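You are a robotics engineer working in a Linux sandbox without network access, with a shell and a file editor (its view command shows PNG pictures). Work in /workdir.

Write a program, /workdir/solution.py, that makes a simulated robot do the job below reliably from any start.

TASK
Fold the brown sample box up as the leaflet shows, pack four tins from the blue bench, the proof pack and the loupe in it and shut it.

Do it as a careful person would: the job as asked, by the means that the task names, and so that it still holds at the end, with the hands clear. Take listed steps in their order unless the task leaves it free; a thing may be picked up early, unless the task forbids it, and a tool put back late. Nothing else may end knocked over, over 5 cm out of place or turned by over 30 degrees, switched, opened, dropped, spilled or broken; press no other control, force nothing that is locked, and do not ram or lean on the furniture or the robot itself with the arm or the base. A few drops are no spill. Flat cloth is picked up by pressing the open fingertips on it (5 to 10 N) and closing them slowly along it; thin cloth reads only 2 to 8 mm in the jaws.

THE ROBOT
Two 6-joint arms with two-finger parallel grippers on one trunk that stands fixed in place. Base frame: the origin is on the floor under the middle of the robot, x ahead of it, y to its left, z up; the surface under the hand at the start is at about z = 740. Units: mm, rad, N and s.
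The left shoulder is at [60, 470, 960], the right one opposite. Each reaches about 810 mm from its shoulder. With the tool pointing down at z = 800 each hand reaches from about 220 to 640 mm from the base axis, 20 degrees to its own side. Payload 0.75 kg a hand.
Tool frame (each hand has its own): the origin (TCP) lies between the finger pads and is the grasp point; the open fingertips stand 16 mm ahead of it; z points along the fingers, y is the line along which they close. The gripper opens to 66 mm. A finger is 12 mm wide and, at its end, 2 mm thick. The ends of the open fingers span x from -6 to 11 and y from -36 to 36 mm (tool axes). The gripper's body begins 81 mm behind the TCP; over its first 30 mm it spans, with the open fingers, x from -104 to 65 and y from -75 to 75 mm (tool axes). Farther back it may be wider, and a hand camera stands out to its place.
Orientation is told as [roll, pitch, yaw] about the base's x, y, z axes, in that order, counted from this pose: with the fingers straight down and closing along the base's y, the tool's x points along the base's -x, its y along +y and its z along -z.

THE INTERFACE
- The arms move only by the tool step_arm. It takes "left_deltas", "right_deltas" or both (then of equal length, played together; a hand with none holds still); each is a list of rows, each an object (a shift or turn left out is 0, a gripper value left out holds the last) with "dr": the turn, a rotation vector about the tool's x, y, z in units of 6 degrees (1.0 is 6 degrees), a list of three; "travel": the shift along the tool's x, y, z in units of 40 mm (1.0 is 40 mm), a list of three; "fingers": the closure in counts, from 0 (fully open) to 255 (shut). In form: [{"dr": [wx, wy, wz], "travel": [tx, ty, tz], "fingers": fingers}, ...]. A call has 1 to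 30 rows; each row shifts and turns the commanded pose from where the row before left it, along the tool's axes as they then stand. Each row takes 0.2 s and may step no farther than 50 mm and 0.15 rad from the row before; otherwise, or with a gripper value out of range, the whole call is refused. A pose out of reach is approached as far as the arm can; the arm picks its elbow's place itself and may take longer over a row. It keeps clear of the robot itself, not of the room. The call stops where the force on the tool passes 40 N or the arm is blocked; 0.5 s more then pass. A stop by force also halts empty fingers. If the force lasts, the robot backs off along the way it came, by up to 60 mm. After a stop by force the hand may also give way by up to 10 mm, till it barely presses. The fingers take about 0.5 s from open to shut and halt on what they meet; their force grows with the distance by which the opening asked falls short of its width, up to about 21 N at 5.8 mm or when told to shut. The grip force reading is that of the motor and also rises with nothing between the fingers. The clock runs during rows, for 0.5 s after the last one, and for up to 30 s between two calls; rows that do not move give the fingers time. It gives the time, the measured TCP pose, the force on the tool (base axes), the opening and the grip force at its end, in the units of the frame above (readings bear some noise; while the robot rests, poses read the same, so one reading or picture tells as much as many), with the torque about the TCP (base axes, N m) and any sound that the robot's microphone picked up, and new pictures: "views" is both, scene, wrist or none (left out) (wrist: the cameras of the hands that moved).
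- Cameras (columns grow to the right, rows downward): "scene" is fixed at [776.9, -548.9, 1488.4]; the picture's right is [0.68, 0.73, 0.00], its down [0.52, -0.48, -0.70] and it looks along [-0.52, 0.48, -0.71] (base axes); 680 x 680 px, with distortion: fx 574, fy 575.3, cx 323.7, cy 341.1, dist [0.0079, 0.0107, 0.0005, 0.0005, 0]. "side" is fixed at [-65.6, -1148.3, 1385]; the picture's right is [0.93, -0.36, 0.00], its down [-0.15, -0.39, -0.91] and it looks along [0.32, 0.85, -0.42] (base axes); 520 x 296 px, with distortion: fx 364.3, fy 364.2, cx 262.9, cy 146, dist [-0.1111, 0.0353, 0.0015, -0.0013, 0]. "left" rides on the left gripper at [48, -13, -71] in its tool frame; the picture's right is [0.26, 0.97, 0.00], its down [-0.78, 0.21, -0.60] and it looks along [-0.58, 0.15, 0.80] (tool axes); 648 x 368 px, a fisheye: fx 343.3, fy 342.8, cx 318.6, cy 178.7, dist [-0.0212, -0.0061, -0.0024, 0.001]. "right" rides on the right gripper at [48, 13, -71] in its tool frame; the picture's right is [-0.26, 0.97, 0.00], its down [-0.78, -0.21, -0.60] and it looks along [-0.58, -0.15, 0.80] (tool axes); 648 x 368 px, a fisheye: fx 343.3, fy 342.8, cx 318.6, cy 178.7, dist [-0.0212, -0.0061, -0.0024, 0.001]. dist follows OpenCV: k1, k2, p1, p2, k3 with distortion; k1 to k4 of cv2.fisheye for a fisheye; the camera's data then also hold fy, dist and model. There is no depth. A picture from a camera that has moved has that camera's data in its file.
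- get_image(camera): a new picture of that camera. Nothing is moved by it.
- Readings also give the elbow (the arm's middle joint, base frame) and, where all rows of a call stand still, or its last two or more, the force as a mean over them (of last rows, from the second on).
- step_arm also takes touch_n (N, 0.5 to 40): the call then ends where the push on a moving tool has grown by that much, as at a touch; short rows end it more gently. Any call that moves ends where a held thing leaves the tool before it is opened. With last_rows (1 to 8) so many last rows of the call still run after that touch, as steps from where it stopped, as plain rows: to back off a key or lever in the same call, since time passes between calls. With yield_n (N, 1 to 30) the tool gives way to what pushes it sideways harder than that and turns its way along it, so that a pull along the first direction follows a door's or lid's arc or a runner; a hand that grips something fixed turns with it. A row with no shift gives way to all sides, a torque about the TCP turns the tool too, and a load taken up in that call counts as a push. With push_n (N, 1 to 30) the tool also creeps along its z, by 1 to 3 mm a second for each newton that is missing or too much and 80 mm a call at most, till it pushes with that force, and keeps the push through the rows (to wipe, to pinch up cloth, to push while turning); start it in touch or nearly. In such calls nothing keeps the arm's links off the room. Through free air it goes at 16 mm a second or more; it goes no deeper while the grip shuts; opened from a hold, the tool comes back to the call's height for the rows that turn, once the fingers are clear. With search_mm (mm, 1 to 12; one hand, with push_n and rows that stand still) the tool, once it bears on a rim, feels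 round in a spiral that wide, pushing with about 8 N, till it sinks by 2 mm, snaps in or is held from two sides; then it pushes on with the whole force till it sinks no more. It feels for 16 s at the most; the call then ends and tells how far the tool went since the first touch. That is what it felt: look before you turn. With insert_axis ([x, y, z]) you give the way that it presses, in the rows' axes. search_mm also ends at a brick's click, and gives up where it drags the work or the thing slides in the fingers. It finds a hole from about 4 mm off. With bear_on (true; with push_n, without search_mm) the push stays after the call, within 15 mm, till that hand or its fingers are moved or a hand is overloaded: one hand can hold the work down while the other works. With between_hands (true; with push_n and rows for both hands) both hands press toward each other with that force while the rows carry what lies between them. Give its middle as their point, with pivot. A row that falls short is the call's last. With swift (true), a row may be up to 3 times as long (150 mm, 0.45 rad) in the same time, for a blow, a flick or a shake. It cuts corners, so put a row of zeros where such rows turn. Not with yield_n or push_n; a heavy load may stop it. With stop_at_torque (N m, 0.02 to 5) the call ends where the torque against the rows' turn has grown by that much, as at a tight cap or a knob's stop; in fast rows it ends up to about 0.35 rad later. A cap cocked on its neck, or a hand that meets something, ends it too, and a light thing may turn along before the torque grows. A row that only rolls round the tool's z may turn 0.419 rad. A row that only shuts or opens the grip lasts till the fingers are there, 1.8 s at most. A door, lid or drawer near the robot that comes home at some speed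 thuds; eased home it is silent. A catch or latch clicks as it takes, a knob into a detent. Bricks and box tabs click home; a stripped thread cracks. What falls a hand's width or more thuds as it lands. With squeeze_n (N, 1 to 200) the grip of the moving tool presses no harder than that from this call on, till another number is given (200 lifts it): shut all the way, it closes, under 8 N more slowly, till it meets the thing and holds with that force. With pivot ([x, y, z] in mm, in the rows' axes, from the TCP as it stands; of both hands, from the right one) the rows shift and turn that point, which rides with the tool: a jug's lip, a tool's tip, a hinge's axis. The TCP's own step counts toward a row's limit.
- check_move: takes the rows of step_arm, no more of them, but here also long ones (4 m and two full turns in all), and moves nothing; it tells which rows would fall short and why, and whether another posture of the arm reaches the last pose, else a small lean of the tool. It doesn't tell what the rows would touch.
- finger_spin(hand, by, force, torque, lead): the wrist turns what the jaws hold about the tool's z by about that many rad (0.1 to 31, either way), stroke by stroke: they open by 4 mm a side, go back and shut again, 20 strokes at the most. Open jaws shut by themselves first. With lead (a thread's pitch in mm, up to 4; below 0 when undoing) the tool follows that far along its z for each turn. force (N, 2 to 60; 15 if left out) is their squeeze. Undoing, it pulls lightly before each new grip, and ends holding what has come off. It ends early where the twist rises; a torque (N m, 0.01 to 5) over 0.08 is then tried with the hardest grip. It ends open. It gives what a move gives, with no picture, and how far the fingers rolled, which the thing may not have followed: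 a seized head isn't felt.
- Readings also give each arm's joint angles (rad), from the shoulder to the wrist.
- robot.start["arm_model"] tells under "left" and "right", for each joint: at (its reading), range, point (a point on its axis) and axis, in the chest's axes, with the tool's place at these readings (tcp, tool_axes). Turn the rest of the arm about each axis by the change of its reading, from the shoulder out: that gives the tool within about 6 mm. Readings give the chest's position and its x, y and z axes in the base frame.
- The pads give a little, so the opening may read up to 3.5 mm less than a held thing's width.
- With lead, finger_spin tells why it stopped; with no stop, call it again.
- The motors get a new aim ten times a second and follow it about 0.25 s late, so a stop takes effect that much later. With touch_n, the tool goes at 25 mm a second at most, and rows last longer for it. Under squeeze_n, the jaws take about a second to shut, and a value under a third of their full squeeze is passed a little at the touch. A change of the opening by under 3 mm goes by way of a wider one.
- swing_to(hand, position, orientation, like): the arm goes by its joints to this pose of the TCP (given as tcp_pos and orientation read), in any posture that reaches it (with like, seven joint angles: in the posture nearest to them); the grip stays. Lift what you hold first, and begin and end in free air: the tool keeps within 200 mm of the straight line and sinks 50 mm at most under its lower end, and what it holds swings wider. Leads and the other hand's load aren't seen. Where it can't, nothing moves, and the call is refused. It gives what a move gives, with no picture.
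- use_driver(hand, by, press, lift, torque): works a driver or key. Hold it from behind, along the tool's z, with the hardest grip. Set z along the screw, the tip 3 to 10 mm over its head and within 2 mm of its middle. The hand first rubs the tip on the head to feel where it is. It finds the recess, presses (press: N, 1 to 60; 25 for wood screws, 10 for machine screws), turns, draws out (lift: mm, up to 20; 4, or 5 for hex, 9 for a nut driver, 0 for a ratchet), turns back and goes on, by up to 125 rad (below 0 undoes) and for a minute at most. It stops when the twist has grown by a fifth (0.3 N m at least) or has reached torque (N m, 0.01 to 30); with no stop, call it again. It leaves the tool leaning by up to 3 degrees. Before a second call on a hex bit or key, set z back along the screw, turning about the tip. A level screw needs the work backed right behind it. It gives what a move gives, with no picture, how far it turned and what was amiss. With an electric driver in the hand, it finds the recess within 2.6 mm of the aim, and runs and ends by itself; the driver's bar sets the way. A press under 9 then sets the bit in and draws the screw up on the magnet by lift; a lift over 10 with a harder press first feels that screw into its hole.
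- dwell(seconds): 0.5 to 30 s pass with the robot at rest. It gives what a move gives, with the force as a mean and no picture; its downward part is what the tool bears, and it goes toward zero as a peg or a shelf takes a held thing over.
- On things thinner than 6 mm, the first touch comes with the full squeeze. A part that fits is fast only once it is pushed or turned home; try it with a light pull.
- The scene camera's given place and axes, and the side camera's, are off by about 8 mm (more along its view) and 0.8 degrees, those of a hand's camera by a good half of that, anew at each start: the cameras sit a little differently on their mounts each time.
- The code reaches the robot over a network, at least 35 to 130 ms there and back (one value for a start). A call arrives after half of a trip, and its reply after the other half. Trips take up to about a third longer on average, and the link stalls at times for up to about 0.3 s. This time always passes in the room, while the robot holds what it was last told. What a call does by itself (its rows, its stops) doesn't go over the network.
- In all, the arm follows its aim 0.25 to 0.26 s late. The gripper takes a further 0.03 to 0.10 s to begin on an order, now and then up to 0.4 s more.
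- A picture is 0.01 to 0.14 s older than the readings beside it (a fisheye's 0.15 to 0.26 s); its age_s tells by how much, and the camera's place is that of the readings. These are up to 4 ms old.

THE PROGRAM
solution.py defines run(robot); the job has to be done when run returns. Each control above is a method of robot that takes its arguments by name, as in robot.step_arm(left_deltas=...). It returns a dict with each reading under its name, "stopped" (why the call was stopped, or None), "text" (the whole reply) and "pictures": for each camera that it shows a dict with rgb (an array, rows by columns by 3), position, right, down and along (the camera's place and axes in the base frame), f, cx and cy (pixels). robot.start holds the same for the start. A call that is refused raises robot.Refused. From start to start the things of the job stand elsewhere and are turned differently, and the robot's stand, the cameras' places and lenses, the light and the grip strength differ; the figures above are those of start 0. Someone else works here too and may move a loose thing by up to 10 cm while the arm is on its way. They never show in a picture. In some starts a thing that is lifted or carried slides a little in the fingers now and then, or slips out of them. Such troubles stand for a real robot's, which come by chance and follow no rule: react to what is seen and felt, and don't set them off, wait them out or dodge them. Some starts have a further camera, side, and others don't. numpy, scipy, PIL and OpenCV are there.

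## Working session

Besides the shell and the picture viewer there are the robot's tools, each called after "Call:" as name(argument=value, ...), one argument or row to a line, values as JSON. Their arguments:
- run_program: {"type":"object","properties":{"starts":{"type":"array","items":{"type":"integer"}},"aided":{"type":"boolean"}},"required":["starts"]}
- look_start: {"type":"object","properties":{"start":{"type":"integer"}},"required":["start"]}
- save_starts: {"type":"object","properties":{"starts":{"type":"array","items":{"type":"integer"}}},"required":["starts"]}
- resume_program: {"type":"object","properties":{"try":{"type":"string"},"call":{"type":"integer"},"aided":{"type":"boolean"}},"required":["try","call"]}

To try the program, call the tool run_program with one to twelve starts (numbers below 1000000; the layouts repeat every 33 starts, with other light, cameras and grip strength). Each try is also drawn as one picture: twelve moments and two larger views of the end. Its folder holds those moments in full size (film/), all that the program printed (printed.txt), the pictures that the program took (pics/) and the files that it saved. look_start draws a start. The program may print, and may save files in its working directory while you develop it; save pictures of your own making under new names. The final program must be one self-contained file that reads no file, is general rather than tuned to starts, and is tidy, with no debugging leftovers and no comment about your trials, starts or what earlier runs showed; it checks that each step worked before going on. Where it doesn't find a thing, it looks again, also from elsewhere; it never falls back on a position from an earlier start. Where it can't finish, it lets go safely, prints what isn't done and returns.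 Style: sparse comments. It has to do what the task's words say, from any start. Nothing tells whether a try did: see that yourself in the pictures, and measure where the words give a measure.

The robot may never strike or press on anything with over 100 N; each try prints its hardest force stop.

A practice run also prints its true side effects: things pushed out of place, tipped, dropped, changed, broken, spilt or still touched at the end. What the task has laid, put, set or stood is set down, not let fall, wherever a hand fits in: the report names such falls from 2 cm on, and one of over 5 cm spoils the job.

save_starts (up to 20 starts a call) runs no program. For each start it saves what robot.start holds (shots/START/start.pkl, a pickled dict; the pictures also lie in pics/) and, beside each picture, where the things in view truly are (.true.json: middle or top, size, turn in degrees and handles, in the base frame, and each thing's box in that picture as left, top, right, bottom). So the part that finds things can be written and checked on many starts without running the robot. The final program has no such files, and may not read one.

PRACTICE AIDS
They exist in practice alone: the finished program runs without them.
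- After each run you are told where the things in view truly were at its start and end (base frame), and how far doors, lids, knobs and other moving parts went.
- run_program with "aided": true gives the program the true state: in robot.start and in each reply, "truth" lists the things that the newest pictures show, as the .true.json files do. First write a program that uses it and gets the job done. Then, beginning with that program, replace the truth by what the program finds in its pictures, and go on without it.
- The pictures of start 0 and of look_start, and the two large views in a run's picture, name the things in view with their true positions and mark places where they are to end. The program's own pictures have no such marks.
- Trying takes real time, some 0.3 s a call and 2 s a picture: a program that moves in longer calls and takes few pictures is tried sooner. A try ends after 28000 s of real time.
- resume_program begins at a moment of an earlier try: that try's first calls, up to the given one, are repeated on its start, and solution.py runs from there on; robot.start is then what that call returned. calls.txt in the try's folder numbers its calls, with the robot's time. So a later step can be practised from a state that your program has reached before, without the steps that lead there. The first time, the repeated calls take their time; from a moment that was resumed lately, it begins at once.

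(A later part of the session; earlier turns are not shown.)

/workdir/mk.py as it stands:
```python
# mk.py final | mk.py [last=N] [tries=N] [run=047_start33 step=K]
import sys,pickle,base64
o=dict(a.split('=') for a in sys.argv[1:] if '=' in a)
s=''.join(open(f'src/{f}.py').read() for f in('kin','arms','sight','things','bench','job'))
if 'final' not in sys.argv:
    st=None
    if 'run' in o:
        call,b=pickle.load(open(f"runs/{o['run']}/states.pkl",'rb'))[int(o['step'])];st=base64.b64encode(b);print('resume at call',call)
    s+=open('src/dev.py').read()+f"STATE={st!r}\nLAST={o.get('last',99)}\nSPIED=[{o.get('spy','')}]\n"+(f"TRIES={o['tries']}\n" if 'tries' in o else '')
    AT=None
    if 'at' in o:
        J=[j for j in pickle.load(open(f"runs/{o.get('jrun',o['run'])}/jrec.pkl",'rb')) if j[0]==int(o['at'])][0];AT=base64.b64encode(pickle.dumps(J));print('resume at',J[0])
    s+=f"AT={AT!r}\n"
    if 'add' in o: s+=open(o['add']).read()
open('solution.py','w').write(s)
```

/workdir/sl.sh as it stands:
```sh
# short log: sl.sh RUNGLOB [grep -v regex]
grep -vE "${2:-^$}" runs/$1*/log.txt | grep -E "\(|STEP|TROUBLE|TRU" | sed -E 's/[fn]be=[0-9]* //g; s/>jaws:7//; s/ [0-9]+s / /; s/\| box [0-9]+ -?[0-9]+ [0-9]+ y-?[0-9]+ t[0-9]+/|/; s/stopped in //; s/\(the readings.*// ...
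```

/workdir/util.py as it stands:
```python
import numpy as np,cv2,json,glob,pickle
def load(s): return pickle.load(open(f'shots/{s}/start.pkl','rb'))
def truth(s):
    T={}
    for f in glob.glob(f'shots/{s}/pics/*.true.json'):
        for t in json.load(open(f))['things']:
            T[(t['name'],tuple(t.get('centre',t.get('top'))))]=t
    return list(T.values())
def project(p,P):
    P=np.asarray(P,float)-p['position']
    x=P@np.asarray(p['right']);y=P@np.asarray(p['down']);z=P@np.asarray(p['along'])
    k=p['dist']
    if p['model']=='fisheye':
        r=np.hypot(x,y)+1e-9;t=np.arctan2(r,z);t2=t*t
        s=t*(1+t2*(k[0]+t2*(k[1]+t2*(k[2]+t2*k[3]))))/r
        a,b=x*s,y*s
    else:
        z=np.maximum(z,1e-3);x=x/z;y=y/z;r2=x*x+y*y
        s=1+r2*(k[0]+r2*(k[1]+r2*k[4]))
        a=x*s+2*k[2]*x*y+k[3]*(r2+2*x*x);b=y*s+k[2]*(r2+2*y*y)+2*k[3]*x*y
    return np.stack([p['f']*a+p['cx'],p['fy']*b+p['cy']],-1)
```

View /workdir/runs/075_start133/film.png

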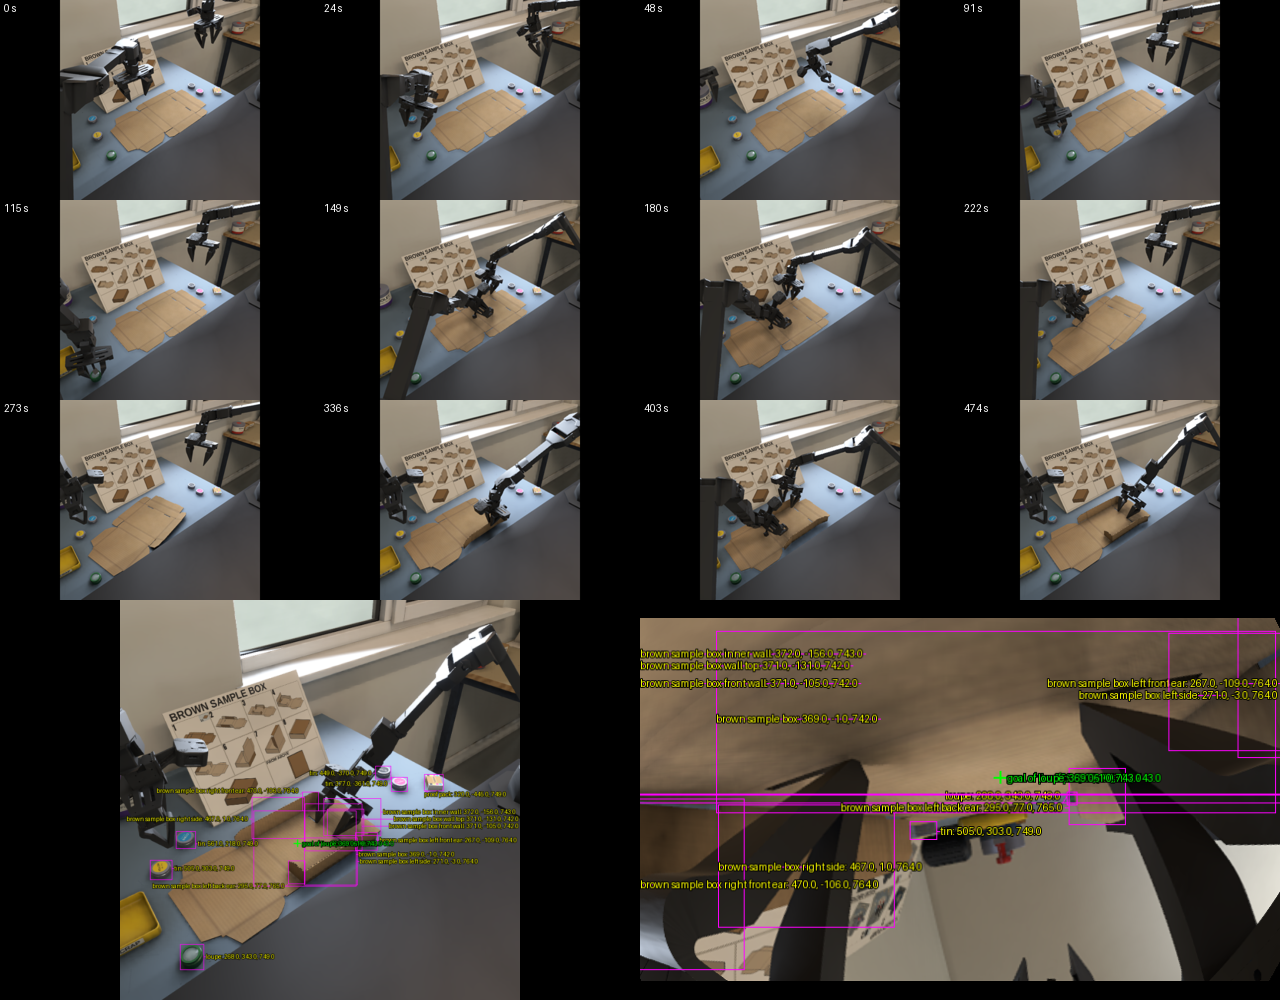

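```bash
cd /workdir; python3 - <<'E'
import util
print(sorted({t['name'] for t in util.truth(1)}))
E
```

```text
['brown sample box', 'brown sample box back wall', 'brown sample box front wall', 'brown sample box inner wall', 'brown sample box inside', 'brown sample box left lid wing', 'brown sample box lid', 'brown sample box lid flap', 'brown sample box right front ear', 'brown sample box wall top', 'loupe', 'proof pack', 'tin']
```

```bash
cd /workdir && python3 mk.py run=073_start115 step=20
```

```text
resume at call 491
```

Call:
resume_program(
  try="073_start115",
  call=491,
  aided=true,
)

```text
start 115: the program ran to its end; ended at 1201 s after 52 calls; force stops 0; side effects: none; picture: runs/076_start115/film.png
truly, at the start (base frame, mm): brown sample box middle [423.0, -80.0, 741.0], turned -4.0 degrees; tin middle [582.0, -312.0, 749.0], turned 145.0 degrees; brown sample box inside top [423.0, -78.0, 743.0], turned -4.0 degrees; tin middle [467.0, 363.0, 749.0], turned 9.0 degrees; tin middle [335.0, 287.0, 749.0], turned 63.0 degrees; tin middle [369.0, -359.0, 749.0], turned -8.0 degrees; proof pack middle [495.0, -331.0, 749.0], turned 78.0 degrees; loupe middle [588.0, 229.0, 749.0], turned 152.0 degrees; brown sample box inner wall middle [413.0, -235.0, 741.0], turned to 0.0 degrees (shut 90.0, open 0.0); brown sample box wall top middle [414.0, -210.0, 741.0], turned to -0.0 degrees (shut 90.0, open 0.0); brown sample box left front ear middle [297.0, -178.0, 741.0], turned to -0.0 degrees (shut 90.0, open 0.0); brown sample box front wall middle [416.0, -184.0, 741.0], turned to -0.0 degrees (shut 90.0, open 0.0); brown sample box left back ear middle [312.0, 31.0, 741.0], turned to 0.0 degrees (shut 90.0, open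 0.0); brown sample box left lid wing middle [328.0, 133.0, 741.0], turned to 0.0 degrees (shut 90.0, open 0.0); brown sample box left side middle [304.0, -72.0, 741.0], turned to 0.0 degrees (shut 90.0, open 0.0); brown sample box right front ear middle [535.0, -195.0, 741.0], turned to -0.0 degrees (shut 90.0, open 0.0)
truly, at the end (base frame, mm): brown sample box middle [369.0, -20.0, 741.0], turned 0.0 degrees; tin middle [313.0, 10.0, 752.0], turned 5.0 degrees; brown sample box inside top [369.0, -18.0, 743.0], turned 0.0 degrees; tin middle [314.0, -43.0, 752.0], turned -17.0 degrees; tin middle [427.0, -41.0, 752.0], turned 138.0 degrees; proof pack middle [369.0, -47.0, 752.0], turned 90.0 degrees; loupe middle [370.0, 7.0, 752.0], turned 108.0 degrees; brown sample box wall top middle [369.0, -99.0, 787.0], turned to 89.3 degrees (shut 90.0, open 0.0); brown sample box front wall middle [369.0, -102.0, 764.0], turned to 89.3 degrees (shut 90.0, open 0.0); brown sample box inner wall middle [369.0, -95.0, 764.0], turned to 89.8 degrees (shut 90.0, open 0.0); brown sample box lid flap middle [369.0, -91.0, 762.0], turned to 87.6 degrees (shut 90.0, open 0.0); scrap tray middle [460.0, 475.0, 752.0], turned -93.0 degrees; brown sample box back wall middle [368.0, 61.0, 764.0], turned to 89.9 degrees (shut 90.0, open 0.0); brown sample box left back ear middle [297.0, 58.0, 764.0], turned to 89.6 degrees (shut 90.0, open 0.0); brown sample box right back ear middle [439.0, 59.0, 764.0], turned to 90.0 degrees (shut 90.0, open 0.0); brown sample box lid middle [369.0, -15.0, 783.0], turned to 92.6 degrees (shut 90.0, open 0.0)
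truly, parts that move: brown sample box inner wall turns from 90 (shut) to 0 (open) degrees: 0 at the start, 0 to 89.8 on the way, 89.8 at the end; brown sample box wall top turns from 90 (shut) to 0 (open) degrees: -0 at the start, -0 to 89.4 on the way, 89.3 at the end; brown sample box left front ear turns from 90 (shut) to 0 (open) degrees: -0 at the start, -0 to 89.6 on the way, 89.6 at the end; brown sample box front wall turns from 90 (shut) to 0 (open) degrees: -0 at the start, -0 to 89.4 on the way, 89.3 at the end; brown sample box left back ear turns from 90 (shut) to 0 (open) degrees: 0 at the start, 0 to 90.1 on the way, 89.6 at the end; brown sample box left lid wing turns from 90 (shut) to 0 (open) degrees: 0 at the start, 0 to 108.7 on the way, 87.6 at the end; brown sample box left side turns from 90 (shut) to 0 (open) degrees: 0 at the start, 0 to 89.9 on the way, 89.4 at the end; brown sample box right front ear turns from 90 (shut) to 0 (open) degrees: -0 at the start, -0 to 89.6 on the way, 89.6 at the end
END OK 1201 s
```

```bash
cd /workdir && for r in 134 123 139; do echo "## $r"; sh sl.sh 073_start$r "zzzz" | grep -B5 "TROUBLE" | cut -c1-210 | head -14; done; echo "## 160"; sh sl.sh 073_start160 "zzzz" | sed -n '/STEP 9/,/STEP 10/p' | cut -c1-170
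```

```text
## 134
300 roll_inner_wall:5>turn_inner_wall:6 R(-0,-167,102) e(-2.0,-1.7,-2.2) F(0,-2,4) w65.9
301 turn_inner_wall:7 R(-0,-167,57) e(-1.3,-2.1,-1.7) F(2,2,4) w65.9
302 turn_inner_wall:8 R(-0,-89,51) e(0.1,-3.0,0.9) F(-6,-8,7) w65.9
303 turn_inner_wall:10 R(-0,-86,44) e(0.5,-1.1,-0.0) F(-2,-3,9) w65.9
304 roll_inner_wall:8 R(-0,-68,9) e(-3.9,0.2,-5.4) F(3,3,2) w32.3 STOP row 26 (left hand): the force on the tool passed its limit 
  TROUBLE row 26 (left hand): the force on the tool passed its limit at 40 N 
## 123
389 pack:16>pick:2 L(180,339,176) e(0.5,2.6,-2.2) F(15,-4,-0) w66.0
390 pack:16>pick:3 L(180,339,71) e(-0.6,3.3,-4.8) F(-0,0,4) w66.0
391 pack:16>pick:15 L(182,339,32) e(-1.3,2.5,-4.3) F(2,-0,4) w66.0
395 pack:16>pick:17 L(182,339,6) e(0.0,0.2,2.5) F(1,-0,3) w66.0
396 pick:19>clamp:1 L(182,339,6) e(-0.9,-0.0,0.9) F(1,-0,3) w0.0
  TROUBLE the loupe is not in the jaws
## 139
41 clear:14>pick:2 L(111,331,176) e(0.7,0.9,-2.3) F(-9,3,-2) w66.0
42 clear:14>pick:3 L(111,331,71) e(-0.1,2.5,-1.0) F(1,-0,4) w66.0
43 clear:14>pick:15 L(112,333,32) e(-1.2,1.5,-2.5) F(3,-1,4) w66.0
45 clear:14>pick:17 L(112,333,6) e(-0.3,0.9,0.2) F(2,-1,5) w66.0
46 pick:19>clamp:1 L(112,333,6) e(-1.0,2.4,-1.6) F(-3,1,1) w0.0
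  TROUBLE the tin is not in the jaws
## 160
STEP 9 roll the inner wall over call 287
288 roll_inner_wall:5>turn_inner_wall:6 R(-0,-166,101) e(-2.4,-2.3,-5.5) F(-2,-4,2) w65.8
289 turn_inner_wall:7 R(-0,-166,56) e(-0.3,-0.5,-2.6) F(3,1,4) w65.8
290 turn_inner_wall:8 R(-0,-89,51) e(1.2,-1.3,-1.0) F(-6,-7,8) w65.8
291 turn_inner_wall:10 R(-0,-86,44) e(1.4,-2.0,-3.5) F(-6,-7,8) w66.0
292 roll_inner_wall:8 R(-0,-68,9) e(-4.2,-0.3,-6.2) F(-4,-5,9) w28.8
293 roll_inner_wall:10 L(-2,64,7) e(6.0,-0.9,0.5) F(2,-1,15) w37.9 R(-0,-77,9) e(-3.9,2.8,-4.8) F(11,16,-7) w15.8
294 lock_front:4>roll_inner_wall:11 R(-0,-77,9) e(-3.0,-0.3,-4.9) F(4,5,-8) w8.2
295 lock_front:4>roll_inner_wall:15 R(-0,-77,9) e(-0.1,-2.0,-5.4) F(9,11,-6) w16.3
296 lock_front:4>roll_inner_wall:16 R(-0,-77,9) e(-0.2,-2.3,-4.4) F(7,8,-7) w16.3
297 lock_front:7>drag_tabs:5 R(-0,-78,20) e(-0.2,-2.2,-4.0) F(-2,-0,5) w16.3 HEARD click, click
298 lock_front:7>drag_tabs:6 R(-0,-78,20) e(-0.5,-1.0,-4.2) F(-1,0,7) w8.4
300 lock_front:7>drag_tabs:9 R(-0,-78,20) e(-3.3,-2.1,-17.1) F(6,11,15) w8.9
301 lock_front:7>drag_tabs:10 R(-0,-78,20) e(-5.3,-2.9,-16.6) F(3,6,-1) w8.6
302 lock_front:7>drag_tabs:11 R(-0,-78,20) e(-4.9,-4.5,-16.3) F(1,3,-4) w14.9
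303 lock_front:7>drag_tabs:12 R(-0,-78,20) e(-2.8,-6.7,-16.1) F(0,-0,-4) w37.9
304 lock_front:7>drag_tabs:13 R(-0,-78,85) e(1.2,-1.4,-3.9) F(1,-0,-6) w37.9
305 lock_front:10>seat_tabs:3 R(-0,-77,74) e(1.7,0.9,-2.4) F(-0,-1,4) w0.0
306 lock_front:10>seat_tabs:4 R(-0,-77,56) e(0.7,-0.6,-2.5) F(2,2,4) w0.0
310 lock_front:10>seat_tabs:6 R(-0,-77,49) e(0.6,0.8,0.3) F(2,2,4) w0.0
311 lock_front:10>seat_tabs:8 R(-0,-77,49) e(0.5,0.7,-0.9) F(4,4,12) w0.0
312 lock_front:10>seat_tabs:8 R(-0,-77,49) e(0.7,0.9,-1.7) F(4,4,19) w0.0
313 lock_front:10>seat_tabs:8 R(-0,-77,49) e(0.7,0.8,-2.0) F(-3,-2,26) w0.0
314 lock_front:10>seat_tabs:10 R(-0,-77,49) e(0.4,0.9,-1.6) F(-1,-2,6) w0.0
315 lock_front:10>seat_tabs:11 R(-0,-77,94) e(0.1,0.9,0.5) F(-0,0,-6) w0.0
316 locate:2>look:2 R(3,-292,219) e(0.3,1.7,-1.3) F(9,4,1) w66.0
  LOC (365.1,-0.2,-2.2) ffe=90 front=91 fs=90 inner=90 nfe=90 ns=90 top=90 mis 0.013 [144, 167]
  TRU box 364 2 741 y-2 t0 fs=90 inner=88 ns=90 top=91
STEP 10 raise the back wall call 316
```

```bash
cd /workdir && python3 mk.py
```

```text
(no output)
```

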